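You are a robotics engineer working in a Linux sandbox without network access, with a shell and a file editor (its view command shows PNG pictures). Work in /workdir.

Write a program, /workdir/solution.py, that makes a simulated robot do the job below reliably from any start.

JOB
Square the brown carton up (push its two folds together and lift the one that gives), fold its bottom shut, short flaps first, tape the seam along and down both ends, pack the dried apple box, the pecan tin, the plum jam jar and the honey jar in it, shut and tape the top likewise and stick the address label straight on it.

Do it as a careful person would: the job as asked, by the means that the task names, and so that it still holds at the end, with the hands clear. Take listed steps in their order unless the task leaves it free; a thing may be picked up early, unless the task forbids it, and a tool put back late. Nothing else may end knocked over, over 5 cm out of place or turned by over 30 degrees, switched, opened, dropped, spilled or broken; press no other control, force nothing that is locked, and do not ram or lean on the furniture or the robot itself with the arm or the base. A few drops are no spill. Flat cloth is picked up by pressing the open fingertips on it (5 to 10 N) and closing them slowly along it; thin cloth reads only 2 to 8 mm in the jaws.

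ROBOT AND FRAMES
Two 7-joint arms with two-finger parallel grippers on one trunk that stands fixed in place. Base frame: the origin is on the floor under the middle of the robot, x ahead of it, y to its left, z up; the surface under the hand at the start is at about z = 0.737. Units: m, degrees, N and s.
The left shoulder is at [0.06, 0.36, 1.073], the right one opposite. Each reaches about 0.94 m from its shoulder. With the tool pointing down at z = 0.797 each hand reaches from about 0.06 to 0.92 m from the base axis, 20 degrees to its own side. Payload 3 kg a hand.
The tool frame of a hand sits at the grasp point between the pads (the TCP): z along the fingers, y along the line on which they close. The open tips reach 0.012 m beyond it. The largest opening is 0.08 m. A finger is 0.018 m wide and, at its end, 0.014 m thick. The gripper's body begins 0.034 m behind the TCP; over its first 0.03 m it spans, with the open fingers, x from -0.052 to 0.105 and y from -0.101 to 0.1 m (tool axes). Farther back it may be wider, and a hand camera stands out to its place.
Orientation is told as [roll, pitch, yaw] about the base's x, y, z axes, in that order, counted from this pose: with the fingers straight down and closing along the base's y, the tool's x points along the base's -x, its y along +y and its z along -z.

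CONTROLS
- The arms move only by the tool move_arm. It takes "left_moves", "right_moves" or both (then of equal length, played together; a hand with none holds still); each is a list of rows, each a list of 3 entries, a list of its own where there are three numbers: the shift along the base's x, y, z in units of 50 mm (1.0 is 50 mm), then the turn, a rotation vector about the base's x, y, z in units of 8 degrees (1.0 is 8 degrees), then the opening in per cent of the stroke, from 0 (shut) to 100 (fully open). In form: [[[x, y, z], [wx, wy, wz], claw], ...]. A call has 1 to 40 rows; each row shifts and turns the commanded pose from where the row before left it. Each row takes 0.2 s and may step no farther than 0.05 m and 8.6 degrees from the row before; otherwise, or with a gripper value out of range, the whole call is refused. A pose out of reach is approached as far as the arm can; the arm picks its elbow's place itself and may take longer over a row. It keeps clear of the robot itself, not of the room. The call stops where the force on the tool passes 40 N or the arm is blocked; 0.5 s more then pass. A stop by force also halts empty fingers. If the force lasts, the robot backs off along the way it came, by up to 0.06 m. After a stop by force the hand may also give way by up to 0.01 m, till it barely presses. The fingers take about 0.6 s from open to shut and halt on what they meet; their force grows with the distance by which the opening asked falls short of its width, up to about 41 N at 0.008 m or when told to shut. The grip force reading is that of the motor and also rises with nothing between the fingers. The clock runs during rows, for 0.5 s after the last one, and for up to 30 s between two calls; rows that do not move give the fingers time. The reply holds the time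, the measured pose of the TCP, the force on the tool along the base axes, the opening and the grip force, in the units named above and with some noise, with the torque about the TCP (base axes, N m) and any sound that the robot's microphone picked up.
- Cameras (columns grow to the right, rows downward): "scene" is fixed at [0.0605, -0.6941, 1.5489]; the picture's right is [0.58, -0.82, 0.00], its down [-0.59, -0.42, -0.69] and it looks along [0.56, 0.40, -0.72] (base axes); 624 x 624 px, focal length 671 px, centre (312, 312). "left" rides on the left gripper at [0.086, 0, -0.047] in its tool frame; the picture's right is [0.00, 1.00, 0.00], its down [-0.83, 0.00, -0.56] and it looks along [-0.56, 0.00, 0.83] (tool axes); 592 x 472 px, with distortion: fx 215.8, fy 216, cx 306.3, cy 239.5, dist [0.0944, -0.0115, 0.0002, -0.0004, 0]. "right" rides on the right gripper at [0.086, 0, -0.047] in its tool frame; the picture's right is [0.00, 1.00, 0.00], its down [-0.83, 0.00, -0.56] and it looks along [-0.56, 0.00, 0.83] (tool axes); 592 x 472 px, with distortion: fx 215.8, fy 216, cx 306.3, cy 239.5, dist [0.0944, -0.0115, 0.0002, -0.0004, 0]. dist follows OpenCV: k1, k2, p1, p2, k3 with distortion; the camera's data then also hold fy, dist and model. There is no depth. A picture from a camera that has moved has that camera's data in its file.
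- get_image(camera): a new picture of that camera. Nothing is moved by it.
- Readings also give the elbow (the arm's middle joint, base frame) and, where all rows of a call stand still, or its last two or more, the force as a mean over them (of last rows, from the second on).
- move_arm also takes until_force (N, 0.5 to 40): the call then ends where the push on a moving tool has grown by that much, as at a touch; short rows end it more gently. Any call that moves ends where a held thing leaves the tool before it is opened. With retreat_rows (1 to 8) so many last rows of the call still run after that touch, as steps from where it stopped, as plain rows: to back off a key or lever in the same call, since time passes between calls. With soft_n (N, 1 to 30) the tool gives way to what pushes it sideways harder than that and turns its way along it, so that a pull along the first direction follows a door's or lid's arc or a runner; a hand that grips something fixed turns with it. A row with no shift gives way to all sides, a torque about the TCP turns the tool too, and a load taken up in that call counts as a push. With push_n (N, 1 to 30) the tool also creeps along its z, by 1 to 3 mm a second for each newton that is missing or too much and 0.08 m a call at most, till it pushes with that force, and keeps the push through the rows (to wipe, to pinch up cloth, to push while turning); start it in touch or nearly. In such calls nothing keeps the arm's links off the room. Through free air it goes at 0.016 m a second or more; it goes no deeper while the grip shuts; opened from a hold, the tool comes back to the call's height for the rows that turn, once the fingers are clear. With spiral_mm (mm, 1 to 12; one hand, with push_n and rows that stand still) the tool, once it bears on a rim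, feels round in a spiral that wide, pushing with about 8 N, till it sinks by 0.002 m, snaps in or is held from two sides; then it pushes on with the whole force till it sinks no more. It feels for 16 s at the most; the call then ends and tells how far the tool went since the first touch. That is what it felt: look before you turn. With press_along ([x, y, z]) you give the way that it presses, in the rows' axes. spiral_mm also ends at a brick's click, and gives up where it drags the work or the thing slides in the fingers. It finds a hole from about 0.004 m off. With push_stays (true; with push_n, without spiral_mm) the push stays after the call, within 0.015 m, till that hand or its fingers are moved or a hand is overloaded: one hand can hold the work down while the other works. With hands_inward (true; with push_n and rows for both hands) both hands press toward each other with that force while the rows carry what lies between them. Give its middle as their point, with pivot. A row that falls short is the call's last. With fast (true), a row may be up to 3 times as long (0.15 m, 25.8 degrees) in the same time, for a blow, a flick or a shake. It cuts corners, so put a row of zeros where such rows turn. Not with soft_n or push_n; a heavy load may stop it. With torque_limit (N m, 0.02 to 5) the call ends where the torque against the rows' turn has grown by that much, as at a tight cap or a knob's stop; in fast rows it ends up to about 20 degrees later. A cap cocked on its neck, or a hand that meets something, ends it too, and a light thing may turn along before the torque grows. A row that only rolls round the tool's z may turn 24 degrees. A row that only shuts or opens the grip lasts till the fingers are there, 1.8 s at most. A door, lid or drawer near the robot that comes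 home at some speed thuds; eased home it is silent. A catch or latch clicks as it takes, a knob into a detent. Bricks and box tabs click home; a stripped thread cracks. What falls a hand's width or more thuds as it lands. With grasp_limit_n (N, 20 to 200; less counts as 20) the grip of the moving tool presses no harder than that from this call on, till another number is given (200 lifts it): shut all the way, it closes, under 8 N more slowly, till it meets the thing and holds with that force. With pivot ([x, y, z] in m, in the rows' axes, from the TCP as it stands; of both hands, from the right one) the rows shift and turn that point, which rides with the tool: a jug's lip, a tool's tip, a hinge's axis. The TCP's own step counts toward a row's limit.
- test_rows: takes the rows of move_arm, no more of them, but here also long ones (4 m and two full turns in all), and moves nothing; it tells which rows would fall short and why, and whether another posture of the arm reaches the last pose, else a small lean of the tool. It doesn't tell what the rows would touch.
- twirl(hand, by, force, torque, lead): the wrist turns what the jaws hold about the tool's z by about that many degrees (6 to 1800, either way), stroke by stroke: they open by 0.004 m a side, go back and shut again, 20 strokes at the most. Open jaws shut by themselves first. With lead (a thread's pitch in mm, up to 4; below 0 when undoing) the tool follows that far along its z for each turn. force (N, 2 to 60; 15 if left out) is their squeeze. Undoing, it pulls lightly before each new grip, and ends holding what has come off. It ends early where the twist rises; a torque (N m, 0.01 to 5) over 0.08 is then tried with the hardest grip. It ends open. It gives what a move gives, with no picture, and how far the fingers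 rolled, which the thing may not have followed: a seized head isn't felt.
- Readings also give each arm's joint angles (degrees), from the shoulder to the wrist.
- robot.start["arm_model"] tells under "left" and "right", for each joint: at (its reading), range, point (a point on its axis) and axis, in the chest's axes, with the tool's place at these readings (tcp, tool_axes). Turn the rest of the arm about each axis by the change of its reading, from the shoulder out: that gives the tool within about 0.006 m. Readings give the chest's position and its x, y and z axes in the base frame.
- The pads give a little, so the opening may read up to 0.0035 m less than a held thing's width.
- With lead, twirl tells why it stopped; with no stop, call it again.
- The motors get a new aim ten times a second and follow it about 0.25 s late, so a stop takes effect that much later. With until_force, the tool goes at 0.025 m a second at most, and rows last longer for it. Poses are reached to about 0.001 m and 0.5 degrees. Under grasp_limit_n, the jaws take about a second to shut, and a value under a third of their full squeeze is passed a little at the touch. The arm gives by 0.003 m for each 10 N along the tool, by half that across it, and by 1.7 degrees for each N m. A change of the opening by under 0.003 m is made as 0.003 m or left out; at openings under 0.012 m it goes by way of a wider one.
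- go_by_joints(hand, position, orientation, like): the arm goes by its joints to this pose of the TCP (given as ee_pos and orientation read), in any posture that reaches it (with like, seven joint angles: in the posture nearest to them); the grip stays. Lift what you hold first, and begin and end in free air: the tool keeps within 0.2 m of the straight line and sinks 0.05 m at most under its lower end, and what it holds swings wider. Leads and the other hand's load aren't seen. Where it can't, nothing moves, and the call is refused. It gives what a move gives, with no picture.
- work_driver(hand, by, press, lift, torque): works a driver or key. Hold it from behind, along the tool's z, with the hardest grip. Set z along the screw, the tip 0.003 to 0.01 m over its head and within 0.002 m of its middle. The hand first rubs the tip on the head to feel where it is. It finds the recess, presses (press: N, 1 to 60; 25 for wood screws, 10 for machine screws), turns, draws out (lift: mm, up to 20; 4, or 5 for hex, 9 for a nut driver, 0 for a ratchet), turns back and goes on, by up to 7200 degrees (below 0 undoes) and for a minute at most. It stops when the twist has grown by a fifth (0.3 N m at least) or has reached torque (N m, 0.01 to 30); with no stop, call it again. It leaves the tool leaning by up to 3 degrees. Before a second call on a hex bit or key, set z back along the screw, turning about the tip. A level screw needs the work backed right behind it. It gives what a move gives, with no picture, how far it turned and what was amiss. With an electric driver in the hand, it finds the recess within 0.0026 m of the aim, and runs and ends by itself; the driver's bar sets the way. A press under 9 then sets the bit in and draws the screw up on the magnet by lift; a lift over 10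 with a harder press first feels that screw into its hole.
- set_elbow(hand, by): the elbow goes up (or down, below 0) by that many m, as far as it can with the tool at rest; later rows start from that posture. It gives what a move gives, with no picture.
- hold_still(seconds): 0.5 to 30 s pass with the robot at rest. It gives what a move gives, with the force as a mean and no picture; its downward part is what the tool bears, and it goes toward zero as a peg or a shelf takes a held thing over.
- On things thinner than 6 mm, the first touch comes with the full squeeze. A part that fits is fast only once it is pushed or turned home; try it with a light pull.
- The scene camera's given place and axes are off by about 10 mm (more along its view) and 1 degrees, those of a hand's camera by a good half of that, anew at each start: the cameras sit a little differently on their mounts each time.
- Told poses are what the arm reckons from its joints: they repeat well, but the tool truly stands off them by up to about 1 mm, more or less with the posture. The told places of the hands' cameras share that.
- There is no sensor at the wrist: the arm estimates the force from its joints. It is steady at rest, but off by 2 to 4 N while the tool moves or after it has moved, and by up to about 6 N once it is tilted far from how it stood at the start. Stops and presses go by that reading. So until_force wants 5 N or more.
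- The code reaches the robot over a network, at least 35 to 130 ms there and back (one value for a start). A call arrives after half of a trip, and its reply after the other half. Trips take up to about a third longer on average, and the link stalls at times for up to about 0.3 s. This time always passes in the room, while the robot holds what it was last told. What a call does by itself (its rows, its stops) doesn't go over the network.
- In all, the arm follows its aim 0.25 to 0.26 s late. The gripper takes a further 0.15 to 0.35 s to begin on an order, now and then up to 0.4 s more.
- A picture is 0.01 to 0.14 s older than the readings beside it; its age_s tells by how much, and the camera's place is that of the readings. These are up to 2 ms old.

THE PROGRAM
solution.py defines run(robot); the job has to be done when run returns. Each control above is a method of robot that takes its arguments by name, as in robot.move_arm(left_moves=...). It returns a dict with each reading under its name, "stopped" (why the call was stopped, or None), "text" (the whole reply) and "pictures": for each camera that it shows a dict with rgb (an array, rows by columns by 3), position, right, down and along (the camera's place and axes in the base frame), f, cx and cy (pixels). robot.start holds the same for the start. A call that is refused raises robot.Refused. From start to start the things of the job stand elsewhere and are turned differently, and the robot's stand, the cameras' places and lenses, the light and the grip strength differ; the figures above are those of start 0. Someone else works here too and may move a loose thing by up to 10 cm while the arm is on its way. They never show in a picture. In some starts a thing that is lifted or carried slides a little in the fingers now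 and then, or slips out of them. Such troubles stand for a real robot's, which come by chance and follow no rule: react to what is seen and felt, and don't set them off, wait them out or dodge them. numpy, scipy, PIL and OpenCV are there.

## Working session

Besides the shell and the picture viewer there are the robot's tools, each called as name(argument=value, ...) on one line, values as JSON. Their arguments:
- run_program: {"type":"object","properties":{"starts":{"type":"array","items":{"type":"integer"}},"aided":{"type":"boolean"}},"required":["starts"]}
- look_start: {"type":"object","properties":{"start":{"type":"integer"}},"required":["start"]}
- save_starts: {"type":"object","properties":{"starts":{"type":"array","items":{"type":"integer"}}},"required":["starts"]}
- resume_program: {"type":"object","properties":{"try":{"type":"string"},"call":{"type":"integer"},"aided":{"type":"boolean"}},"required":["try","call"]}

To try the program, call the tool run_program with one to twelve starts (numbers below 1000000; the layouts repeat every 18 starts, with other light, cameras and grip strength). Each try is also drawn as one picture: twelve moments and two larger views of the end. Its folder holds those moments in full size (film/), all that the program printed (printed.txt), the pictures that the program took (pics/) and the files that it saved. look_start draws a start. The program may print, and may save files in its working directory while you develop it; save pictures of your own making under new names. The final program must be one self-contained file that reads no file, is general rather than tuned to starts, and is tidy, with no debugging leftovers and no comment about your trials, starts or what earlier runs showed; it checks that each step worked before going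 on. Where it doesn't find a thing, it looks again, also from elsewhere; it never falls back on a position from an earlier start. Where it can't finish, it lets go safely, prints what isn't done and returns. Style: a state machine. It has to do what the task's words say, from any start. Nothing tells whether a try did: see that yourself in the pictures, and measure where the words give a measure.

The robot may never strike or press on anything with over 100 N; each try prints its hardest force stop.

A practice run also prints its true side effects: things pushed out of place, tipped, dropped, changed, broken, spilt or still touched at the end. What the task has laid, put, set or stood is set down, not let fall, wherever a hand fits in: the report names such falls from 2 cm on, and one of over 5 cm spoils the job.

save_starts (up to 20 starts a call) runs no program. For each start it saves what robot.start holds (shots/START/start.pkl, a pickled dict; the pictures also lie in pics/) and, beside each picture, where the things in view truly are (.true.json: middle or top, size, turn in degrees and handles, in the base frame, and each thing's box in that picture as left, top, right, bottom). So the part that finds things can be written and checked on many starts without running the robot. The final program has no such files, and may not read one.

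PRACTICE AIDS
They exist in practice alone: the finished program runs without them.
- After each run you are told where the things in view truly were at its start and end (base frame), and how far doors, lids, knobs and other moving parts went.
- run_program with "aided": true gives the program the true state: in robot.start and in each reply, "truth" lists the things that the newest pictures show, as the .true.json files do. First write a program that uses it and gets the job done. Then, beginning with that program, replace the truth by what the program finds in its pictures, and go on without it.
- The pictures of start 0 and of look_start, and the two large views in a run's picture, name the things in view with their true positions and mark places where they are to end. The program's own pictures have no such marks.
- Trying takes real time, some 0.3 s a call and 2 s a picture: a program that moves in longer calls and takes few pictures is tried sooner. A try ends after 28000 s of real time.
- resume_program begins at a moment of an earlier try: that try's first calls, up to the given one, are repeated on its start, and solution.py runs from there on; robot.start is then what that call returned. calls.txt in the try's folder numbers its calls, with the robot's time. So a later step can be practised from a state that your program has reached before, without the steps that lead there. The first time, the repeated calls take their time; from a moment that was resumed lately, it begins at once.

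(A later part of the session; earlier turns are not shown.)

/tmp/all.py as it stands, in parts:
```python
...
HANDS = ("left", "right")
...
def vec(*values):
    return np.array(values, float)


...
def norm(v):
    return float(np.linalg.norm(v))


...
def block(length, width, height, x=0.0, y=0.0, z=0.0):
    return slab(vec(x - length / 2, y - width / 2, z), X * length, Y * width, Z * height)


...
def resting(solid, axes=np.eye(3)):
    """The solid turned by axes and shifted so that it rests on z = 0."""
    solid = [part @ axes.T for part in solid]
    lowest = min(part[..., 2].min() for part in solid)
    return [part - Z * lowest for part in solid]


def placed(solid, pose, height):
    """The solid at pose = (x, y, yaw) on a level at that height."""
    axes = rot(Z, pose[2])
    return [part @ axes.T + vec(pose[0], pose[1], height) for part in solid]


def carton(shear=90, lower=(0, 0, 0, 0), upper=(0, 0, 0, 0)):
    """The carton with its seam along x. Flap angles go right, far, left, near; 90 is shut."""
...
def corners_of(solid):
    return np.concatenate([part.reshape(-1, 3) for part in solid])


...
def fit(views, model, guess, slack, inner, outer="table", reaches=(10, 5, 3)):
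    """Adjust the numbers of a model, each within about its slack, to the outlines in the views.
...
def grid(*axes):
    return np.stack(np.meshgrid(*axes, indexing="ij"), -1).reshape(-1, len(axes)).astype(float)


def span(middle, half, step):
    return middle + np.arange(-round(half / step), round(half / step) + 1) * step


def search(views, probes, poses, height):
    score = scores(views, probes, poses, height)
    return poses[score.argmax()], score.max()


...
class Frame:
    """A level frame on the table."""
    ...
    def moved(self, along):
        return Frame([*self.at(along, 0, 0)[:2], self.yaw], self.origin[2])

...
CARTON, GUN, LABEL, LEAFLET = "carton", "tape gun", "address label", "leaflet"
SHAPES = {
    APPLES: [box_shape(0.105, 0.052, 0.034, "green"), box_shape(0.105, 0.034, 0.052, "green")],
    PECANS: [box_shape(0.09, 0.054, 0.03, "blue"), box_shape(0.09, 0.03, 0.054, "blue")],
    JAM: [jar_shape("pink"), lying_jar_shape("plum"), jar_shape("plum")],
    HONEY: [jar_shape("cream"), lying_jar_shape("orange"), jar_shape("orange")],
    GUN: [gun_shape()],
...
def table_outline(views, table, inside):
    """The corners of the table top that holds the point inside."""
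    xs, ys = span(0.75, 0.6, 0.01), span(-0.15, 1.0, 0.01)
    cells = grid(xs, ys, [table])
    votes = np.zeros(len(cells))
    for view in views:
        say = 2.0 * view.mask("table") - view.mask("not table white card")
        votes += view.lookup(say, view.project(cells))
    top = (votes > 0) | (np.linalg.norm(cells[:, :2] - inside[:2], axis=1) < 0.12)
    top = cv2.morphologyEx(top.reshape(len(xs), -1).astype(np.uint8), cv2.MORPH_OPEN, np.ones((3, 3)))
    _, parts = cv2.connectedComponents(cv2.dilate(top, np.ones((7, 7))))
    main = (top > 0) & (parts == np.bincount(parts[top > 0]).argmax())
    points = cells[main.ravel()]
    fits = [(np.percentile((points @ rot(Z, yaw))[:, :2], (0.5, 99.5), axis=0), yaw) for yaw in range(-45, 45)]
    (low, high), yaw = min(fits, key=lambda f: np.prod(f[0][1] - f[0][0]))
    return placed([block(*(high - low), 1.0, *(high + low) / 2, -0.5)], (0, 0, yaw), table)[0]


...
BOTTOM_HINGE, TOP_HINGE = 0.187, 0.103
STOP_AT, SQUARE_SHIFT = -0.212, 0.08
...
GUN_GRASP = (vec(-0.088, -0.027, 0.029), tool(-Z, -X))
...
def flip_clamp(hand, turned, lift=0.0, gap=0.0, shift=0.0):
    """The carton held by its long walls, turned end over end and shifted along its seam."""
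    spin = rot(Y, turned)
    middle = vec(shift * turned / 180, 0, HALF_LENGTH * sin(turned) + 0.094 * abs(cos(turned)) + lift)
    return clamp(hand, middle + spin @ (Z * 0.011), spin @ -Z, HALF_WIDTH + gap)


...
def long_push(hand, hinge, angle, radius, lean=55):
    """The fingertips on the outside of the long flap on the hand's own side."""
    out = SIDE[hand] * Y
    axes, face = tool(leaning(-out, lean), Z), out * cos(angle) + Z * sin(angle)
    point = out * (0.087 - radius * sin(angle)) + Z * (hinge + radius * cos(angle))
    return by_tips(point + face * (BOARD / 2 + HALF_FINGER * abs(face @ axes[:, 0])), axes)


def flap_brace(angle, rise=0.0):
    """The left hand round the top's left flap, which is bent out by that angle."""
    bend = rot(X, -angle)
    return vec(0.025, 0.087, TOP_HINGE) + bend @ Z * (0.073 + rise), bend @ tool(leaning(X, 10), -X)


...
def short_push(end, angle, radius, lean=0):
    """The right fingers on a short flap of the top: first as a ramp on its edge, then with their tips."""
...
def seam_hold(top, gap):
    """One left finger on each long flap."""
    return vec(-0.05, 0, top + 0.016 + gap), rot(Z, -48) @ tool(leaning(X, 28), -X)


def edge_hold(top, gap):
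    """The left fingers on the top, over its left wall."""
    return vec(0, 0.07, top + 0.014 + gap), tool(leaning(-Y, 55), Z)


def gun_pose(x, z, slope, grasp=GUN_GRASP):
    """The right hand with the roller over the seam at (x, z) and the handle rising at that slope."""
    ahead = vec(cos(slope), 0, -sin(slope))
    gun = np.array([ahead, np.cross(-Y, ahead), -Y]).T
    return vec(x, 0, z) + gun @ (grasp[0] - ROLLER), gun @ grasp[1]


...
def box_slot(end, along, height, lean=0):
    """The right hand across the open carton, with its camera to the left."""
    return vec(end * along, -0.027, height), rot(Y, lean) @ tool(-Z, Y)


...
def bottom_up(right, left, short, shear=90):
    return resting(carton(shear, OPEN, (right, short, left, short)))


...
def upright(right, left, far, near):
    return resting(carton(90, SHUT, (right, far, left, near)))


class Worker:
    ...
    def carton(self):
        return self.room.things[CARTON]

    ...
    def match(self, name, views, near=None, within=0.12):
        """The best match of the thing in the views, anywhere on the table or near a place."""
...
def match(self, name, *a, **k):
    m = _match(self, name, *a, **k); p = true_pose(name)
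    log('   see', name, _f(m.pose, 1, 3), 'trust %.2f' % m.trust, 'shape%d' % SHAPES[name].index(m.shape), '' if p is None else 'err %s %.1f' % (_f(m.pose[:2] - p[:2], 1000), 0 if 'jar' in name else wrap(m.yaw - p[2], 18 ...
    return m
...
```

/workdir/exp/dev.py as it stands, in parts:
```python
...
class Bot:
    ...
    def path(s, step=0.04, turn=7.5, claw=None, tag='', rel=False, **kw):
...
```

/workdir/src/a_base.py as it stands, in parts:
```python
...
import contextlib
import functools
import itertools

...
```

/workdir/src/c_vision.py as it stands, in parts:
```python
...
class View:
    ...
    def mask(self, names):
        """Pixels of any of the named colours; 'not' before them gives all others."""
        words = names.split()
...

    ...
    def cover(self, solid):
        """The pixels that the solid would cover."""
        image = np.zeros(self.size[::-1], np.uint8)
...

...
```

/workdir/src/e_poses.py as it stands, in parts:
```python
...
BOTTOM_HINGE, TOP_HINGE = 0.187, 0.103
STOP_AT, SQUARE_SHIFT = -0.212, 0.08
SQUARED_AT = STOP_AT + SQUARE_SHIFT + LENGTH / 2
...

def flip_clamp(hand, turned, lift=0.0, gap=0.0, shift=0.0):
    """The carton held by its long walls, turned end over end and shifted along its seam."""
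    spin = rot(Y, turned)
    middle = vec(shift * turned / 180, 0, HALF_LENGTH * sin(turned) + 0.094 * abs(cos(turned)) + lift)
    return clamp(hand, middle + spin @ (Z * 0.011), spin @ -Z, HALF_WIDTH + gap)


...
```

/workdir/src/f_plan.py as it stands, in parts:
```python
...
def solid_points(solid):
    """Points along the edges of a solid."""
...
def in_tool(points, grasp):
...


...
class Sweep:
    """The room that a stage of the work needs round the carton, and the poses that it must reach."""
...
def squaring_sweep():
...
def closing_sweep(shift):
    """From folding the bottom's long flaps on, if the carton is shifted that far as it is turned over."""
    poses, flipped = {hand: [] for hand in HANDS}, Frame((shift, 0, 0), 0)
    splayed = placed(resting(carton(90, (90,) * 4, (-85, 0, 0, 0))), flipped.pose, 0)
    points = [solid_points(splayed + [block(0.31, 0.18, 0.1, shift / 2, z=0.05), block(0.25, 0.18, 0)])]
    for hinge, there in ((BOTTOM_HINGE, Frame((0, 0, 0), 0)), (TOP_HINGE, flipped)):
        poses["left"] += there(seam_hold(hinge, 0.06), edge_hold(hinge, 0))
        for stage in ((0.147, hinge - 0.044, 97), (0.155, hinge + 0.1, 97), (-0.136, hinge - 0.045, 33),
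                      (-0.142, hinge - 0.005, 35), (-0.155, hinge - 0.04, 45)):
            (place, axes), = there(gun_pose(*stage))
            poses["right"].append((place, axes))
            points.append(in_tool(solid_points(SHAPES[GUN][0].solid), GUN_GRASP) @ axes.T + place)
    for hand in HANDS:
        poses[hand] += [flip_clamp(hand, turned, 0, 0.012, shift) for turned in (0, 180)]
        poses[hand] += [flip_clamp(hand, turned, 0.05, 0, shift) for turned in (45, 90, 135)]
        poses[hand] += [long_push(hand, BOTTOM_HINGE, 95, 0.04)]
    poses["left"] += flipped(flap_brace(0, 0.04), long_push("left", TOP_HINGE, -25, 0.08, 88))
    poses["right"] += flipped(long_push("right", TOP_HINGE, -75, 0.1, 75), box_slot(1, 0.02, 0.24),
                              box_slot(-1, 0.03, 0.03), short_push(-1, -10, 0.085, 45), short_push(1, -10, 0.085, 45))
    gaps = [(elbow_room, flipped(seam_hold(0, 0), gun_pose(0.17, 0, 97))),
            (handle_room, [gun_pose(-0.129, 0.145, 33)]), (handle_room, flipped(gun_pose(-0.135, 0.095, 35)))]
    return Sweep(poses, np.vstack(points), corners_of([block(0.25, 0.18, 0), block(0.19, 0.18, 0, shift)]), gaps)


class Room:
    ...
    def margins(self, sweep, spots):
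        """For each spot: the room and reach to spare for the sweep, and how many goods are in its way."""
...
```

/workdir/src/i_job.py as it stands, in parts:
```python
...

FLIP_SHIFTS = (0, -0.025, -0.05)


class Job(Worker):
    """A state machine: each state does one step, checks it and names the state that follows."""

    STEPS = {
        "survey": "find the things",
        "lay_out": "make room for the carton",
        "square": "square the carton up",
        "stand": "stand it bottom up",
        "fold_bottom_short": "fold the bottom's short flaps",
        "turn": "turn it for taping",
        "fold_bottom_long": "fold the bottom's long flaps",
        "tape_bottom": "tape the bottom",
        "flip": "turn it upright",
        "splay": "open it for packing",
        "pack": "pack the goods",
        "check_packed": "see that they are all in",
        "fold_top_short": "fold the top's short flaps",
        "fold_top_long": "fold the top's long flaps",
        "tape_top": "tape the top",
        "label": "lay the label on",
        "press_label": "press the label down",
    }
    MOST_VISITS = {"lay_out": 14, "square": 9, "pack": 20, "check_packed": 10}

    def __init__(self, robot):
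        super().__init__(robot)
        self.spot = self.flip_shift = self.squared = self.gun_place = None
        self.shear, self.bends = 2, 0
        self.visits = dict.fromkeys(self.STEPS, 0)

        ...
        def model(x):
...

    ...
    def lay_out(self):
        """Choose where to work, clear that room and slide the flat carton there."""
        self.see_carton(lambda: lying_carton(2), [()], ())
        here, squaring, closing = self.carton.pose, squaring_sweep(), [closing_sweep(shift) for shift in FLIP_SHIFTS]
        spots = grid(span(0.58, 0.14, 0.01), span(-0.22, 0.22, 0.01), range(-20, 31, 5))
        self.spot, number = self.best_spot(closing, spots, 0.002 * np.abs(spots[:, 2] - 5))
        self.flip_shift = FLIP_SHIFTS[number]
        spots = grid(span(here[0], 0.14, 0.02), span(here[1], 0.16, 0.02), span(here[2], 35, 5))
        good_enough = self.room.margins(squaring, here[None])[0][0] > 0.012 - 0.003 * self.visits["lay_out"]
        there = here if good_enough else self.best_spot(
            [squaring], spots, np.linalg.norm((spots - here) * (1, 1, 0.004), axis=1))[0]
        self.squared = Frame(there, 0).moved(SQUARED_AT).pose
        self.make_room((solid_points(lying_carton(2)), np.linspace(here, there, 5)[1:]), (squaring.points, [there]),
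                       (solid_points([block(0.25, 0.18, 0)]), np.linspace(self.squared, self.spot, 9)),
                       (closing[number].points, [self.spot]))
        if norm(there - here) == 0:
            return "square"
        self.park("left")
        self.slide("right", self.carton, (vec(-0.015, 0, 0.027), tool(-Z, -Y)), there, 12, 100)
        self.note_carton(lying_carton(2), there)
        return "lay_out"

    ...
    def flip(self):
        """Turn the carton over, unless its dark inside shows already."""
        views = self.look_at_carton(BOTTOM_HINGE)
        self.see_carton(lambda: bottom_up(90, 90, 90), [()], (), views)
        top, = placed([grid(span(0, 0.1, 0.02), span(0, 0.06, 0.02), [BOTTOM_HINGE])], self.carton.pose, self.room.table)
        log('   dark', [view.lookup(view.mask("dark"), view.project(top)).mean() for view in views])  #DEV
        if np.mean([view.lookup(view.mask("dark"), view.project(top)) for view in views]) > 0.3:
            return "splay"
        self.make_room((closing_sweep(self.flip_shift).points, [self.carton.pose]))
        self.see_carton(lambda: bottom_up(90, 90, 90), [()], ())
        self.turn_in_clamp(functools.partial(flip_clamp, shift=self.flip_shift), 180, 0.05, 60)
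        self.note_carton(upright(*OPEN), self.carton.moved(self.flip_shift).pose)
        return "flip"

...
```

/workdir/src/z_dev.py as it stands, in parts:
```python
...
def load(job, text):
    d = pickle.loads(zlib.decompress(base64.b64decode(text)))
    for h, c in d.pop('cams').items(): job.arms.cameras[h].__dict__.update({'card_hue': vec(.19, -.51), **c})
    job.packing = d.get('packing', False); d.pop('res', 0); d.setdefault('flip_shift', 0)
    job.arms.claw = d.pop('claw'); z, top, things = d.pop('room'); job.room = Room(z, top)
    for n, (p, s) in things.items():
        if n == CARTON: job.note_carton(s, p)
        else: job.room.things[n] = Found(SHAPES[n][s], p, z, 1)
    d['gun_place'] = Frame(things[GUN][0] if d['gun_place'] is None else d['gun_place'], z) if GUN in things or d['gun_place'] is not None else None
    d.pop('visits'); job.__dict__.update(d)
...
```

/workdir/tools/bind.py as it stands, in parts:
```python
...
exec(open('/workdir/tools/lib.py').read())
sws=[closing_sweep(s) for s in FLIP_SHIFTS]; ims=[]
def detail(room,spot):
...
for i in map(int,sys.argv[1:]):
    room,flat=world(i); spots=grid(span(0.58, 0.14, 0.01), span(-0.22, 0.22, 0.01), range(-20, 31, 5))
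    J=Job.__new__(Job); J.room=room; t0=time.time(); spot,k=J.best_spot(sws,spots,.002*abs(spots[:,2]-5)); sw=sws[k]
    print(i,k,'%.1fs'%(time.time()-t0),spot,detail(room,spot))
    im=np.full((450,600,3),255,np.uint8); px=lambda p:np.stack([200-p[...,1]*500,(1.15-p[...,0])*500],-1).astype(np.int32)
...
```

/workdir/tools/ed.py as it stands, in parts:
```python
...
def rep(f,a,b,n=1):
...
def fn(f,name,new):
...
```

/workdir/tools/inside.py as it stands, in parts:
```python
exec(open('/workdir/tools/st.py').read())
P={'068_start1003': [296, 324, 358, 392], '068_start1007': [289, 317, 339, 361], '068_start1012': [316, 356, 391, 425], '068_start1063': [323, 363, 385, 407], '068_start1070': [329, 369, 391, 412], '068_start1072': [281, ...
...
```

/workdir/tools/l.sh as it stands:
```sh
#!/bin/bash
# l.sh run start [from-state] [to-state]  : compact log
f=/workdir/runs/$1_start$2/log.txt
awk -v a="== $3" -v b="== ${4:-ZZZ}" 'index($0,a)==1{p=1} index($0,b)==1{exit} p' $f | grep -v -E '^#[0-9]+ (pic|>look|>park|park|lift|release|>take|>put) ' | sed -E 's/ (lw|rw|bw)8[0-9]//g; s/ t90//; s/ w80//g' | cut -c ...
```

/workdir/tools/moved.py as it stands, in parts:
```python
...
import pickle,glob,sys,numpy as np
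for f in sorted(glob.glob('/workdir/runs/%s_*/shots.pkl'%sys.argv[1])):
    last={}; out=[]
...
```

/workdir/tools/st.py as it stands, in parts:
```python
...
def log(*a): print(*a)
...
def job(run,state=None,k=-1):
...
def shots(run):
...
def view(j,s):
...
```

```bash
cd /workdir && cat > /tmp/e8.py <<'EOF'
import sys; sys.path.insert(0,'tools')
from ed import *
rep('e','STOP_AT, SQUARE_SHIFT = -0.212, 0.08','STOP_AT, SQUARE_SHIFT, FLIP_SHIFT = -0.212, 0.08, -0.02')
rep('e','def flip_clamp(hand, turned, lift=0.0, gap=0.0, shift=0.0):','def flip_clamp(hand, turned, lift=0.0, gap=0.0):')
rep('e','turned end over end and shifted along its seam.','turned end over end and brought a little nearer.')
rep('e','vec(shift * turned','vec(FLIP_SHIFT * turned')
fn('f','closing_sweep','''
def closing_sweep():
    poses, flipped = {hand: [] for hand in HANDS}, Frame((FLIP_SHIFT, 0, 0), 0)
    splayed = placed(resting(carton(90, (90,) * 4, (-85, 0, 0, 0))), flipped.pose, 0)
    points = [solid_points(splayed + [block(0.31, 0.18, 0.1, FLIP_SHIFT / 2, z=0.05), block(0.25, 0.18, 0)])]
    for hinge, there in ((BOTTOM_HINGE, Frame((0, 0, 0), 0)), (TOP_HINGE, flipped)):
        poses["left"] += there(seam_hold(hinge, 0.06), edge_hold(hinge, 0))
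        for x, z, slope in ((0.147, -0.044, 97), (0.155, 0.1, 97), (-0.136, -0.045, 33), (-0.142, -0.005, 35),
                            (-0.155, -0.04, 45)):
            (place, axes), = there(gun_pose(x, hinge + z, slope))
            poses["right"].append((place, axes))
            points.append(in_tool(solid_points(SHAPES[GUN][0].solid), GUN_GRASP) @ axes.T + place)
    for hand in HANDS:
        poses[hand] += [flip_clamp(hand, turned, 0, 0.012) for turned in (0, 180)]
        poses[hand] += [flip_clamp(hand, turned, 0.05) for turned in (45, 90, 135)]
        poses[hand] += [long_push(hand, BOTTOM_HINGE, 95, 0.04)]
    poses["left"] += flipped(flap_brace(0, 0.04), long_push("left", TOP_HINGE, -25, 0.08, 88))
    poses["right"] += flipped(long_push("right", TOP_HINGE, -75, 0.1, 75), box_slot(1, 0.02, 0.24),
                              box_slot(-1, 0.03, 0.03), short_push(-1, -10, 0.085, 45), short_push(1, -10, 0.085, 45))
    gaps = [(elbow_room, flipped(seam_hold(0, 0), gun_pose(0.17, 0, 97))),
            (handle_room, [gun_pose(-0.129, 0.145, 33)]), (handle_room, flipped(gun_pose(-0.135, 0.095, 35)))]
    return Sweep(poses, np.vstack(points), corners_of([block(0.25, 0.18, 0)]), gaps)
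''')
rep('i','''        self.spot = self.flip_shift = self.squared = self.gun_place = None''','''        self.squaring, self.closing = squaring_sweep(), closing_sweep()
        self.spot = self.squared = self.gun_place = None''')
fn('i','best_spot','''
    def best_spot(self, sweep, spots, cost):
        spare, in_way = self.room.margins(sweep, spots)
        return spots[np.argmax(20 * np.minimum(spare, 0.022) - 0.03 * in_way - cost)]
''')
rep('i','''        here, squaring, closing = self.carton.pose, squaring_sweep(), [closing_sweep(shift) for shift in FLIP_SHIFTS]
        spots = grid(span(0.58, 0.14, 0.01), span(-0.22, 0.22, 0.01), range(-20, 31, 5))
        self.spot, number = self.best_spot(closing, spots, 0.002 * np.abs(spots[:, 2] - 5))
        self.flip_shift = FLIP_SHIFTS[number]
''','''        here = self.carton.pose
        spots = grid(span(0.58, 0.14, 0.01), span(-0.22, 0.22, 0.01), span(5, 25, 2.5))
        self.spot = self.best_spot(self.closing, spots, 0.002 * np.abs(spots[:, 2] - 5))
''')
rep('i','self.room.margins(squaring, here[None])','self.room.margins(self.squaring, here[None])')
rep('i','[squaring], spots, np.linalg.norm((spots - here) * (1, 1, 0.004), axis=1))[0]','self.squaring, spots, np.linalg.norm((spots - here) * (1, 1, 0.004), axis=1))')
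rep('i','(squaring.points, [there])','(self.squaring.points, [there])')
rep('i','(closing[number].points, [self.spot])','(self.closing.points, [self.spot])')
rep('i','closing_sweep(self.flip_shift).points','self.closing.points')
rep('i','functools.partial(flip_clamp, shift=self.flip_shift)','flip_clamp')
rep('i','self.carton.moved(self.flip_shift)','self.carton.moved(FLIP_SHIFT)')
rep('i','FLIP_SHIFTS = (0, -0.025, -0.05)\n\n\n','')
rep('a','import functools\n','')
rep('z',"; d.setdefault('flip_shift', 0)","; d.pop('flip_shift', 0)")
rep('tools/bind.py','sws=[closing_sweep(s) for s in FLIP_SHIFTS]','sw=closing_sweep()')
rep('tools/bind.py','spot,k=J.best_spot(sws,spots,.002*abs(spots[:,2]-5)); sw=sws[k]','spot=J.best_spot(sw,spots,.002*abs(spots[:,2]-5))')
rep('tools/bind.py','print(i,k,','print(i,')
rep('tools/bind.py','range(-20, 31, 5)','span(5,25,2.5)')
EOF
python3 /tmp/e8.py; python3 tools/bind.py 14 17 6 | tr -s ' ' | cut -c1-150; W=190 tools/l.sh 071 1014 square stand | head -64
```

```text
14 2.1s [ 0.52 -0.38 2.5 ] handle_room:7 elbow_room:7 l3w:9 l10r:11 leafl[ 278 -100 205]:12 l9w:12
17 2.1s [ 0.56 -0.24 5. ] tape [ -19 -289 32]:4 addre[ 80 218 76]:6 r3f:10 r8f:11 r2f:17 r4f:22
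6 2.1s [ 0.54 -0.21 10. ] tape [ -20 -327 64]:6 r3f:8 r8f:11 handle_room:12 l3w:14 r2f:15
== square @55 t111 real123
   see carton 0.464,-0.260,-73.687 [2.] trust 0.70 err -0,2 yaw 0.3 | lw2
#59 >open_tube L 403,-47,806 F-1,-1,-0 w40 | R 527,-472,807 F-1,1,1 w40 lw2 c441,-180,732 y-74 t0  
#60 open_tube L 402,-47,745 F-2,-0,1 w40 | R 527,-472,748 F-0,-0,2 w40 lw2 c441,-180,732 y-74 t0  
#61 fold R 521,-453,746 F5,-14,2 w40 e5 lw2 c437,-167,733 y-74 t0  
#62 fold R 518,-446,767 F9,-26,2 w40 e4 lw8 c435,-162,732 y-74 t0  
#63 fold R 518,-440,798 F6,-19,2 w40 e4 lw19 c436,-164,732 y-74 t0  
#64 open_tube L 402,-46,746 F-7,19,-2 w40 | R 516,-435,827 F4,-16,6 w40 lw30 c437,-172,734 y-74 t1  
#65 open_tube L 411,-76,749 F-7,19,-2 w40 | R 519,-448,853 F5,-14,8 w40 lw41 c446,-202,735 y-74 t1  
#66 open_tube L 419,-102,748 F-6,21,-2 w40 | R 523,-454,874 F2,-14,14 w40 lw51 c455,-229,735 y-74 t2  
#67 open_tube L 425,-121,749 F-9,19,-1 w40 | R 520,-450,892 F6,-11,17 w40 M-0.1,0.1,-0.5 lw62 c461,-249,736 y-74 t2  
#68 open_tube L 424,-122,750 F-5,16,-1 w40 | R 514,-427,904 F5,-11,21 w40 lw72 c460,-250,738 y-73 t3  
#69 open_tube L 424,-121,750 F-4,16,-1 w40 M-0.9,-0.2,-0.2 | R 508,-409,909 F4,-15,23 w40 lw79 c461,-250,738 y-74 t3  
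    joints 31,44,14,122,-39,-7,4 16,0,-15,148,-61,39,-54
#70 bend_tube L 423,-123,797 F-1,0,-2 w40 e6 lw77 c460,-250,732 y-74 t0  
    joints 30,44,13,129,-31,-33,-5
#71 bend_tube L 423,-121,797 F-5,6,-0 w40 e3 | R 501,-384,913 F1,-7,26 w40 c460,-250,732 y-74 t0  
    joints 30,43,13,129,-31,-33,-5 18,-1,-13,148,-58,41,-53
#72 bend_tube R 501,-384,913 F1,-7,22 w40 c460,-250,732 y-74 t0  
#73 bend_tube L 420,-111,797 F-5,7,-2 w40 e3 | R 493,-355,914 F2,-5,22 w40 M0.4,0.0,-0.2 lw96 c460,-250,732 y-74 t0  
    joints 25,44,18,132,-27,-33,-12 20,-2,-11,149,-56,44,-52
#74 bend_tube L 417,-96,795 F-3,4,-2 w40 M-0.3,-0.2,-0.3 e43 | R 487,-342,906 F1,-1,0 w40 e32 lw98 c456,-238,733 y-74 t0 !! stopped in row 4 (right hand): the force on the tool passed its li
    joints 16,45,27,135,-19,-33,-24 21,-1,-10,149,-56,44,-50
TROUBLE square stopped in row 4 (right hand): the force on the tool passed its limit at 40 N (the readings are from after the stop); the commanded pose is now the measured one
#75 back_off L 410,-78,826 F-2,0,-0 w40 lw95 c453,-229,732 y-74 t0  
    joints 12,39,29,141,-21,-32,-22
#76 back_off R 482,-326,940 F1,-2,0 w40 c451,-219,747 y-74 t7  
    joints -164,48,146,149,-26,75,-1
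    joints -24,-39,-0,150,-0,69,-24
    joints -5,-25,-32,136,-14,66,-28
== square @81 t157 real185
   see carton 0.460,-0.246,-73.331 [33.1] trust 0.71 err 1,1 yaw -0.3 | lw33
#85 >open_tube L 399,-47,808 F-1,-1,-0 w40 | R 521,-449,895 F-1,2,1 w40 lw33 c439,-179,732 y-73 t0  
#86 open_tube L 400,-47,748 F-2,0,-0 w40 M-0.2,-0.3,-0.2 | R 521,-450,834 F-1,1,1 w40 lw33 c439,-179,732 y-73 t0  
#87 open_tube L 400,-45,747 F-1,2,-0 w40 | R 515,-429,836 F1,-4,2 w40 lw33 c437,-171,732 y-73 t0  
#88 open_tube L 408,-74,748 F-2,6,0 w40 | R 519,-446,852 F0,-2,2 w40 lw40 c444,-200,732 y-73 t0  
#89 open_tube L 417,-102,748 F-3,7,-2 w40 | R 522,-455,873 F2,-3,4 w40 lw50 c453,-229,733 y-73 t1  
#90 open_tube L 422,-121,749 F-4,8,-1 w40 | R 521,-450,892 F1,-5,6 w40 lw62 c459,-249,734 y-73 t1  
#91 open_tube L 422,-121,750 F-3,8,-1 w40 | R 514,-427,903 F2,-5,9 w40 lw71 c459,-250,735 y-73 t2  
#92 open_tube L 422,-119,750 F-5,9,-3 w40 M-0.8,-0.3,-0.2 | R 508,-408,909 F1,-9,11 w40 lw79 c460,-250,736 y-73 t2  
#93 bend_tube R 509,-408,908 F1,-10,19 w40 e4 lw78 c460,-250,736 y-73 t2  
#94 bend_tube L 418,-114,752 F-1,3,1 w40 e45 lw75 c457,-242,732 y-73 t0 !! stopped in row 4 (right hand): the force on the tool passed its limit at 40 N (the readings are from after the stop
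TROUBLE square stopped in row 4 (right hand): the force on the tool passed its limit at 40 N (the readings are from after the stop); the commanded pose is now the measured one
#95 back_off L 415,-102,789 F-1,0,-2 w40 lw47 c451,-221,732 y-73 t0  
#96 back_off R 503,-389,941 F-0,0,1 w40 lw33 c451,-221,732 y-73 t0  
    joints -161,49,144,149,-28,76,1
    joints -24,-39,-0,150,-0,69,-24
    joints -25,-22,-14,136,-6,65,-36
== square @101 t197 real230
   see carton 0.472,-0.288,-73.117 [33.6] trust 0.68 err 0,1 yaw -0.1 | lw33
#105 >open_tube L 410,-88,808 F-2,-0,-1 w40 | R 534,-490,895 F-1,-0,1 w40 lw33 c451,-221,732 y-73 t0  
#106 open_tube L 412,-90,748 F0,-0,1 w40 | R 533,-491,838 F1,0,1 w40 lw33 c451,-221,732 y-73 t0  
#107 open_tube L 411,-88,747 F-1,1,0 w40 | R 527,-471,835 F1,-4,2 w40 lw33 c449,-213,732 y-73 t0  
#108 open_tube L 415,-101,748 F-2,6,0 w40 | R 528,-473,853 F2,-4,1 w40 lw40 c454,-227,732 y-73 t0  
#109 open_tube L 418,-114,748 F-1,8,-1 w40 | R 526,-466,874 F2,-4,4 w40 lw50 c457,-241,733 y-73 t1  
#110 open_tube L 421,-122,750 F-2,9,1 w40 | R 522,-452,891 F2,-6,6 w40 lw61 c460,-250,735 y-73 t1  
#111 open_tube L 421,-122,750 F-5,7,-0 w40 | R 515,-428,903 F2,-6,12 w40 lw71 c461,-251,735 y-73 t2  
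#112 open_tube L 422,-121,749 F-4,7,0 w40 M-0.5,-0.4,-0.2 | R 508,-408,909 F1,-10,14 w40 lw79 c461,-251,736 y-73 t2  
#113 bend_tube R 508,-408,909 F1,-11,19 w40 e3 lw79 c461,-251,736 y-73 t2  
#114 bend_tube L 420,-121,796 F-2,2,-1 w40 M-0.3,-0.0,-0.4 lw74 c456,-240,732 y-73 t0  
    joints 23,45,22,131,-21,-33,-18
#115 bend_tube L 420,-117,797 F-7,13,2 w40 | R 501,-386,910 F4,-8,11 w40 c457,-243,732 y-73 t0  
    joints 23,45,22,132,-21,-33,-17 6,-1,-2,148,-59,41,-53
#116 bend_tube R 501,-386,910 F2,-10,21 w40 e4 c457,-243,732 y-73 t0  
```

```bash
cd /workdir && grep -hE "^#[0-9]+ bend_tube" runs/071_start1012/log.txt | sed -E 's/ w40//g' | cut -c1-140 | head -16; echo; for f in runs/06[6-9]_*/log.txt runs/07*/log.txt; do grep -E "^#[0-9]+ (bend_tube|open_tube|fold) " $f | grep -B1 -m1 "passed its limit" | sed -E "s/ w40//g; s/ M[-0-9.,]+//g; s/!! stopped in (row [0-9]+).*/\1/; s#^#${f:5:13} #" | cut -c1-170; done; ls -d runs/06[6-9]_* runs/07* | wc -l
```

```text
#105 bend_tube R 668,-278,915 F3,-13,21 e3 lw79 c621,-118,744 y-74 t3  
#106 bend_tube L 582,9,803 F1,1,-2 e6 lw77 c621,-117,738 y-74 t0  
#107 bend_tube L 583,11,804 F-1,8,-1 e3 | R 661,-251,919 F-1,-6,20 e3 lw85 c621,-117,738 y-74 t0  
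#108 bend_tube L 580,22,803 F-1,7,-2 e3 | R 652,-223,913 F1,-4,7 e5 lw98 c622,-119,738 y-74 t0  
#109 bend_tube R 653,-223,911 F1,-5,10 e3 lw98 c622,-120,738 y-74 t0  
#110 bend_tube R 653,-223,909 F0,-5,16 lw99 c623,-120,739 y-74 t0  
#111 bend_tube R 653,-222,909 F-1,-5,20 e4 lw99 c623,-120,739 y-74 t0  
#112 bend_tube L 565,71,798 F-0,1,-1 e6 | R 638,-171,892 F-1,5,8 e8 lw118 c623,-120,738 y-74 t0  
#115 bend_tube R 630,-148,861 F0,-1,-3 lw132 c622,-123,738 y-74 t0  
#116 bend_tube R 630,-148,858 F-1,3,-2 lw134 c622,-124,738 y-74 t0  
#117 bend_tube R 631,-148,856 F-2,1,3 lw135 c622,-124,738 y-74 t0  
#118 bend_tube R 632,-148,856 F-4,-1,10 M0.3,-0.3,0.3 e4 lw135 c622,-124,738 y-74 t0  
#119 bend_tube L 368,500,1099 F0,0,-1 | R 632,-148,856 F-3,-1,10 lw135 c622,-124,738 y-74 t0  
#120 bend_tube R 669,-283,915 F-1,1,-4  c622,-124,738 y-74 t0  

068_start1040 #84 bend_tube R 494,-532,915 F1,-14,24 lw79  
068_start1040 #85 bend_tube L 484,-236,804 F0,2,0 e8 lw77  row 7
068_start1070 #96 bend_tube R 507,-344,924 F-1,-13,26 lw79 c496,-179,752 y-86 t3 
068_start1070 #97 bend_tube L 488,-38,766 F-2,4,0 e45 lw75 c495,-172,748 y-86 t0 row 4
070_start1017 #124 bend_tube L 509,-172,812 F-1,1,-3 e7 lw79   
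070_start1017 #125 bend_tube L 512,-172,811 F0,2,-2 e4 | R 478,-448,926 F0,-5,4 e4 lw84  row 3
071_start1014 #73 bend_tube L 420,-111,797 F-5,7,-2 e3 | R 493,-355,914 F2,-5,22 lw96 c460,-250,732 y-74 t0  
071_start1014 #74 bend_tube L 417,-96,795 F-3,4,-2 e43 | R 487,-342,906 F1,-1,0 e32 lw98 c456,-238,733 y-74 t0 row 4
25
```

```bash
cd /workdir && W=200 tools/l.sh 071 1040 fold_top_short fold_top_long | grep -B7 -A12 TROUBLE | sed -E 's/ c[0-9,-]+ y-?[0-9]+//'; echo ....; W=170 tools/l.sh 071 1040 pack fold_top_short | grep -E "see |TROUBLE|==|!!" | sed -E 's/ c[0-9,-]+ y-?[0-9]+//' | grep -v "see carton" | head -24
```

```text
    joints 50,32,-54,135,-42,-32,54
#541 fold_top_short R 630,-290,922 F3,-0,1 w32 ftf-50 ltf11 rtf78  
    joints 54,29,-56,142,-37,-33,47
#542 fold_top_short R 602,-292,914 F2,-1,4 w32 ftf-50 ltf28 rtf78  
    joints 46,21,-43,149,-18,-32,26
#543 fold_top_short R 593,-293,908 F1,-1,4 w32 e12 ftf-50 ltf35 rtf78 !! right hand out of reach, approached as far as the arm can: row 2 (row 2: joint 6 at its end (1 is at the sh
    joints 20,17,-12,152,-0,-33,5
TROUBLE fold_top_short the right hand did not get where it was sent
#544 back_off R 570,-294,938 F-2,0,-2 w32 ftf-50 ltf14 rtf78  
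    joints 21,9,-13,157,3,-30,2
== fold_top_short @545 t1079 real1442
   see carton 0.491,-0.273,2.697 [-49.9   1.5  -3.3   1.8] trust 0.56 err 3,0 yaw -0.3 | ftf-50 ltf14 rtf78
#550 >approach R 347,-306,981 F-1,-1,1 w32 ftf-50 ltf14 rtf78  
#551 fold_top_short R 347,-306,920 F-0,-2,1 w32 ftf-50 ltf14 rtf78  
#552 fold_top_short R 377,-304,923 F-2,-1,-1 w32 ftf-50 ltf14 rtf78  
#553 fold_top_short R 405,-304,913 F-1,-1,-0 w32 ftf-50 ltf14 rtf78  
#554 fold_top_short R 424,-303,900 F-2,-2,1 w32 ftf-50 ltf14 rtf78  
#555 fold_top_short R 430,-302,883 F-0,-2,1 w32 ftf-50 ltf14 rtf78  
#556 fold_top_short R 423,-302,863 F-0,-1,1 w32 ftf-50 ltf14 rtf78  
#557 fold_top_short R 423,-303,847 F-1,-1,4 w32 ftf-50 ltf14 rtf92  
....
== pack @328 t660 real963
   see dried apple box 0.461,0.090,66.770 trust 0.94 shape0 err -1,1 -0.2 
   see dried apple box 0.462,0.087,66.812 trust 0.94 shape0 err 0,-2 -0.2 
== check_packed @356 t711 real1023
   see dried apple box 0.424,-0.303,97.230 trust 0.55 shape1 err -1,-1 0.2 
== pack @358 t713 real1026
   see pecan tin 0.575,-0.001,118.644 trust 0.98 shape0 err -2,1 0.6 
   see pecan tin 0.574,0.003,118.454 trust 0.69 shape0 err -3,5 0.5 
== pack @373 t739 real1054
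   see pecan tin 0.541,-0.004,119.446 trust 0.95 shape0 err -2,1 0.4 
   see pecan tin 0.544,-0.008,118.897 trust 0.81 shape0 err 1,-3 -0.1 
#386 >approach R 542,-2,925 F-2,0,1 w0 e302 !! stopped in row 6 (right hand): the held thing left the tool; the commanded pose is now the measured one
TROUBLE pack stopped in row 6 (right hand): the held thing left the tool; the commanded pose is now the measured one
== pack @391 t772 real1088
   see pecan tin 0.540,-0.003,115.798 trust 0.96 shape0 err -2,1 -0.2 
   see pecan tin 0.543,-0.007,115.834 trust 0.83 shape0 err 1,-3 -0.2 
#404 >approach R 531,-134,979 F-0,2,1 w36 e164 ftf-49 !! heard: thud stopped in row 21 (right hand): the held thing left the tool; the commanded pose 
TROUBLE pack stopped in row 21 (right hand): the held thing left the tool; the commanded pose is now the measured one
== pack @409 t808 real1128
   see pecan tin 0.537,-0.104,47.606 trust 0.92 shape0 err -1,1 -0.4 
   see pecan tin 0.539,-0.110,41.433 trust 0.60 shape0 err 1,-5 -6.6 
   see pecan tin 0.537,-0.104,48.245 trust 0.95 shape0 err -1,1 0.2 
   see pecan tin 0.536,-0.108,48.073 trust 0.83 shape0 err -2,-3 0.1 
== pack @425 t842 real1167
```

```bash
cd /workdir && sed -n 150,270p src/c_vision.py; nproc; ls -d runs/0[67]*_start* | wc -l
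```

```text
    first, second, start = [], [], 0
    for part in solid:
        k = part.shape[1]
        ring = np.arange(k) + start
        first += [ring, ring + k, ring]
        second += [np.roll(ring, -1), np.roll(ring, -1) + k, ring + k]
        start += 2 * k
    first, second = np.concatenate(first), np.concatenate(second)
    corners = corners_of(solid)
    flat = view.project(corners)
    run = flat[second] - flat[first]
    length = np.linalg.norm(run, axis=1)
    count = np.clip(np.round(length / spacing), 0, 60).astype(int)
    edge = np.repeat(np.arange(len(count)), count)
    share = ((np.arange(len(edge)) - np.repeat(np.cumsum(count) - count, count) + 0.5) / count[edge])[:, None]
    pixels = view.project(corners[first[edge]] * (1 - share) + corners[second[edge]] * share)
    normals = run[edge, ::-1] * (1, -1) / length[edge, None]
    free = np.ones((2, len(edge)), bool)
    probes = np.array([pixels + 0.05 * normals, pixels - 0.05 * normals])
    for part in solid:
        hull = cv2.convexHull(view.project(part.reshape(-1, 3)).astype(np.float32))[:, 0].astype(float)
        inward = (np.roll(hull, -1, 0) - hull)[:, ::-1] * (-1, 1)
        free &= ~(probes @ inward.T > (hull * inward).sum(1)).all(2)
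    normals *= np.where(free[0], 1, -1)[:, None]
    cover = view.cover(solid)
    keep = (free[0] ^ free[1]) & view.lookup(view.valid & ~cover, pixels + 4 * normals)
    keep &= view.lookup(view.valid & cover, pixels - 4 * normals)
    return (first[edge][keep], second[edge][keep], share[keep]), pixels[keep], normals[keep]


def find_edges(view, pixels, normals, inner, outer, reach):
    """How far along each normal the inner colours give way to the outer ones (nan: nowhere)."""
    if not len(pixels):
        return np.zeros(0)
    steps = np.arange(-reach - 5, reach + 6)
    lines = pixels[:, None] + steps[None, :, None] * normals[:, None]
    is_in, is_out = (view.lookup(view.mask(names), lines).astype(float) for names in (inner, outer))
    at = np.arange(5, len(steps) - 5)
    score = sum(is_in[:, at - k] for k in range(1, 5)) * sum(is_out[:, at + k] for k in range(1, 5)) / 16
    best = (score - 0.2 * (steps[at] / reach) ** 2).argmax(1)
    rows = np.arange(len(pixels))
    near = lines[rows[:, None], best[:, None] + np.arange(1, 10)].astype(np.float32)
    profile = cv2.remap(view.rgb, near[..., 0], near[..., 1], cv2.INTER_LINEAR)
    inside, outside = profile[:, :2].mean(1), profile[:, -2:].mean(1)
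    grey = outside / (np.linalg.norm(outside, axis=1, keepdims=True) + 1e-6)
    change = inside - outside
    change -= 0.85 * grey * (change * grey).sum(1, keepdims=True)
    drop = np.maximum(-np.diff((profile * change[:, None]).sum(2)), 0) ** 2
    fine = (drop * (np.arange(8) - 3.5)).sum(1) / (drop.sum(1) + 1e-6)
    return np.where(score[rows, best] >= 0.5, steps[at][best] + fine, np.nan)


def fit(views, model, guess, slack, inner, outer="table", reaches=(10, 5, 3)):
    """Adjust the numbers of a model, each within about its slack, to the outlines in the views.

    Returns them and the share of the outline that was found where the model has it.
    """
    guess, slack = np.array(guess, float), np.array(slack, float)
    shift = np.zeros(len(guess))
    for reach in reaches:
        solid = model(guess + shift * slack)
        marks, total = [], 0
        for view in views:
            (i, j, share), pixels, normals = outline(view, solid)
            offset = find_edges(view, pixels, normals, inner, outer, reach)
            ok = np.isfinite(offset)
            total += len(ok)
            marks.append((view, i[ok], j[ok], share[ok], normals[ok], (pixels * normals).sum(1)[ok] + offset[ok]))

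        def misses(s):
            corners = corners_of(model(guess + s * slack))
            return np.concatenate([(v.project(corners[i] * (1 - t) + corners[j] * t) * n).sum(1) - seen
                                   for v, i, j, t, n, seen in marks])

        here = misses(shift)
        slope = np.array([(misses(shift + 0.01 * e) - here) / 0.01 for e in np.eye(len(shift))]).T
        for scale in np.geomspace(reach / 2, max(0.6, reach / 6), 6):
            weighted = slope.T / (1 + (here / scale) ** 2)
            shift -= np.linalg.solve(weighted @ slope + 2 * np.eye(len(shift)), weighted @ here + 2 * shift)
            here = misses(shift)
    fit.debug = here  #DEV
    return guess + shift * slack, (np.abs(here) < 1.5).sum() / max(total, 20)


def scores(views, probes, poses, height):
    """How well each pose (x, y, yaw) puts the probes (points, colours, weight) on their colours."""
    total = np.zeros(len(poses))
    c, s = cos(poses[:, 2:]), sin(poses[:, 2:])
    for points, names, weight in probes:
        x, y, z = np.asarray(points, float).reshape(-1, 3).T
        world = np.stack([poses[:, :1] + c * x - s * y, poses[:, 1:2] + s * x + c * y, height + z + 0 * c], -1)
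        hits = seen = 0
        for view in views:
            code = view.lookup(view.valid + view.mask(names).astype(np.uint8), view.project(world))
            hits, seen = hits + (code > 1).sum(1), seen + (code > 0).sum(1)
        total += weight * hits / np.maximum(seen, 0.7 * len(x))
    return total


def grid(*axes):
    return np.stack(np.meshgrid(*axes, indexing="ij"), -1).reshape(-1, len(axes)).astype(float)


def span(middle, half, step):
    return middle + np.arange(-round(half / step), round(half / step) + 1) * step


def search(views, probes, poses, height):
    score = scores(views, probes, poses, height)
    return poses[score.argmax()], score.max()


def frame(length, width, z, count=5):
    """Points round a rectangle."""
    along, across = np.linspace(-1, 1, count) * 0.8, (-1, 1)
    return np.vstack([grid(along, across, [0]), grid(across, along, [0])]) * (length / 2, width / 2, 0) + Z * z


def circle(radius, z):
    return drum(radius, 0, z=z)[0, ::2]

2
41
```

```bash
cd /workdir && cat > tools/guess.py <<'EOF'
"""how well do the guesses of see_carton tell the states apart? usage: guess.py runglob"""
exec(open('/workdir/tools/st.py').read())
import re,collections
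R=collections.defaultdict(list)
G={'turn':(bottom_up,[(0,0,87,90),(0,0,0,90)],(2,2,2,3)),
   'fold_bottom_short':(bottom_up,[(0,0,87,90),(0,0,0,90)],(2,2,2,3)),
   'tape_bottom':(lambda r,l:bottom_up(r,l,88),[(53,53),(90,90),(0,0)],(6,6)),
   'tape_top':(lambda r,l:upright(r,l,85,85),[(53,53),(90,90),(-52,0),(-52,53)],(6,6)),
   'fold_top_short':(upright,[(-52,0,0,0),(-52,0,0,78),(-52,0,78,78)],(8,4,5,5)),
   'fold_top_long':(upright,[(-52,0,0,0),(-52,0,0,78),(-52,0,78,78)],(8,4,5,5))}
for d in sorted(sum((glob.glob('/workdir/runs/%s_*'%g) for g in sys.argv[1:]),[])):
    run=d.split('/')[-1]; j=job(run); S=shots(run); L=open(d+'/log.txt').read().split('\n'); pics=[]
    for l in L:
        if re.match(r'#\d+ pic',l): pics.append(int(l.split()[0][1:]))
        m=re.match(r'   see carton (\S+) ',l)
        if m and S[pics[-1]]['state'] in G:
            st=S[pics[-1]]['state']; model,gs,slack=G[st]; V=[view(j,S[n]) for n in pics[-2:]]; p=vec(*map(float,m[1].split(',')))
            e=[fit(V,lambda x:placed(model(*x[3:]),x,j.room.table),[*p,*g],[.01,.01,4,*slack],'card','table white',(16,8,4,3))[1] for g in gs]
            key=' '.join(re.sub(r'\d+',lambda k:str(int(round(int(k[0])/26)*26)),w) for w in l.split('|')[1].split() if 'w' not in w and not re.search(r'f(8[5-9]|-?\d)$',w))
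            R[st,key].append(e)
for k,v in sorted(R.items()):
    v=np.array(v); b=np.median(v,0).argmax(); print(k,len(v),'best',b,'min %.2f'%v[:,b].min(),'med',np.median(v,0).round(2).tolist(),'least lead %.2f'%(v[:,b]-np.delete(v,b,1).max(1)).min())
EOF
time python3 tools/guess.py 068 071
```

```text
('fold_bottom_short', '') 15 best 1 min 0.48 med [0.5, 0.61] least lead 0.08
('fold_top_long', 'ftf-52 ltf78 rtf78') 12 best 2 min 0.70 med [0.62, 0.63, 0.78] least lead 0.04
('fold_top_short', 'ftf-52') 12 best 0 min 0.60 med [0.68, 0.62, 0.5] least lead 0.01
('fold_top_short', 'ftf-52 ltf26 rtf78') 2 best 1 min 0.65 med [0.63, 0.66, 0.6] least lead 0.03
('fold_top_short', 'ftf-52 rtf78') 12 best 1 min 0.64 med [0.73, 0.73, 0.59] least lead -0.06
('tape_bottom', '') 16 best 1 min 0.57 med [0.6, 0.7, 0.43] least lead 0.01
('tape_bottom', 'bbf52 fbf52') 15 best 0 min 0.61 med [0.71, 0.64, 0.38] least lead -0.01
('tape_top', '') 10 best 1 min 0.78 med [0.74, 0.87, 0.37, 0.5] least lead 0.08
('tape_top', 'btf52 ftf52') 17 best 0 min 0.54 med [0.83, 0.72, 0.28, 0.47] least lead -0.01
('turn', '') 30 best 0 min 0.50 med [0.69, 0.54] least lead 0.06
real	0m42.950s
user	0m43.029s
sys	0m0.929s
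```

```bash
cd /workdir && sed -n 92,146p src/c_vision.py; python3 - <<'EOF'
s=open('/workdir/tools/guess.py').read()
s=s.replace("e=[fit(V,lambda x:placed(model(*x[3:]),x,j.room.table),[*p,*g],[.01,.01,4,*slack],'card','table white',(16,8,4,3))[1] for g in gs]",
"e=[sum((1.*v.mask('card dark')-v.mask('table white'))[v.cover(placed(model(*g),p,j.room.table))].sum() for v in V)/1000 for g in gs]; e=np.array(e)-e[0]")
open('/workdir/tools/guess2.py','w').write(s)
EOF
time python3 tools/guess2.py 066 067 068 069 070 071
```

```text
            "card": tinted(sharp, bearing(card) - 18, bearing(card) + 18, 0.52 * norm(card), 0.15)
            & (strength < norm(card) + 0.31),
            "orange": tinted(sharp, -95, -42, max(0.68, norm(card) + 0.22), 0.15),
            "red": tinted(sharp, -45, 40, 0.5, 0.25) | tinted(sharp, -58, -45, 0.9, 0.25),
            "green": tinted(sharp, -172, -108, 0.3, 0.09) & (off_table > 0.2),
            "blue": tinted(sharp, 100, 165, 0.36, 0.15) & (off_table > 0.2),
            "plum": tinted(sharp, -20, 48, 0.5, 0.09),
            "pink": tinted(soft, -52, 30, 0.1, 0.85) & (soft[1] < 0.6),
            "cream": cream,
            "white": white,
            "dark": light < 0.55,
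        }
        return {name: mask & self.valid for name, mask in colours.items()}

    def into(self, solid):
        """Within an open carton, let its shaded card stand in for the table."""
        shade = self.cover(solid) & self.mask("dark") & self.mask("not green blue plum")
        self.colours["table"] |= shade
        self.colours["orange"] &= ~shade

    def mask(self, names):
        """Pixels of any of the named colours; 'not' before them gives all others."""
        words = names.split()
        hit = np.any([self.colours[w] for w in words if w != "not"], axis=0)
        return self.valid & ~hit if words[0] == "not" else hit

    def pose(self):
        mount = self.camera.mount
        return self.told_place + self.told_axes @ mount[:3], self.told_axes @ matrix(mount[3:])

    def project(self, points):
        place, axes = self.pose()
        local = (points - place) @ axes
        return local[..., :2] / np.maximum(local[..., 2:], 0.01) * self.focal + self.centre

    def cover(self, solid):
        """The pixels that the solid would cover."""
        image = np.zeros(self.size[::-1], np.uint8)
        for part in solid:
            corners = np.round(16 * self.project(part.reshape(-1, 3))).astype(np.int32)
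            cv2.fillConvexPoly(image, cv2.convexHull(corners), 1, shift=4)
        return image > 0

    def lookup(self, image, pixels):
        """The image's values at these pixels, zero outside it."""
        x, y = np.moveaxis(np.rint(pixels).astype(np.int32), -1, 0)
        inside = (x >= 0) & (y >= 0) & (x < self.size[0]) & (y < self.size[1])
        return (image[y * inside, x * inside].T * inside.T).T


# --------------------------------------------------------------------------- model fitting

def corners_of(solid):
    return np.concatenate([part.reshape(-1, 3) for part in solid])

('fold_bottom_short', '') 21 best 1 min 1.72 med [0.0, 2.77] least lead 1.72
('fold_top_long', 'ftf-52 ltf78 rtf78') 13 best 2 min 1.13 med [0.0, 0.28, 3.92] least lead 0.78
('fold_top_short', 'ftf-52') 13 best 0 min 0.00 med [0.0, -0.22, -4.27] least lead -0.01
('fold_top_short', 'ftf-52 ltf26 rtf78') 2 best 1 min -0.00 med [0.0, 0.02, -2.0] least lead -0.00
('fold_top_short', 'ftf-52 rtf78') 13 best 1 min 0.10 med [0.0, 0.28, -3.59] least lead 0.10
('tape_bottom', '') 29 best 1 min 0.24 med [0.0, 0.52, -5.07] least lead 0.24
('tape_bottom', 'bbf52 fbf52') 21 best 0 min 0.00 med [0.0, -1.04, -6.68] least lead 0.69
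('tape_top', '') 10 best 1 min 0.83 med [0.0, 1.01, -9.14, -5.89] least lead 0.83
('tape_top', 'btf52 ftf52') 18 best 0 min 0.00 med [0.0, -0.82, -11.88, -8.34] least lead 0.43
('turn', '') 42 best 0 min 0.00 med [0.0, -4.52] least lead 2.99
real	0m36.959s
user	0m37.439s
sys	0m0.806s
```

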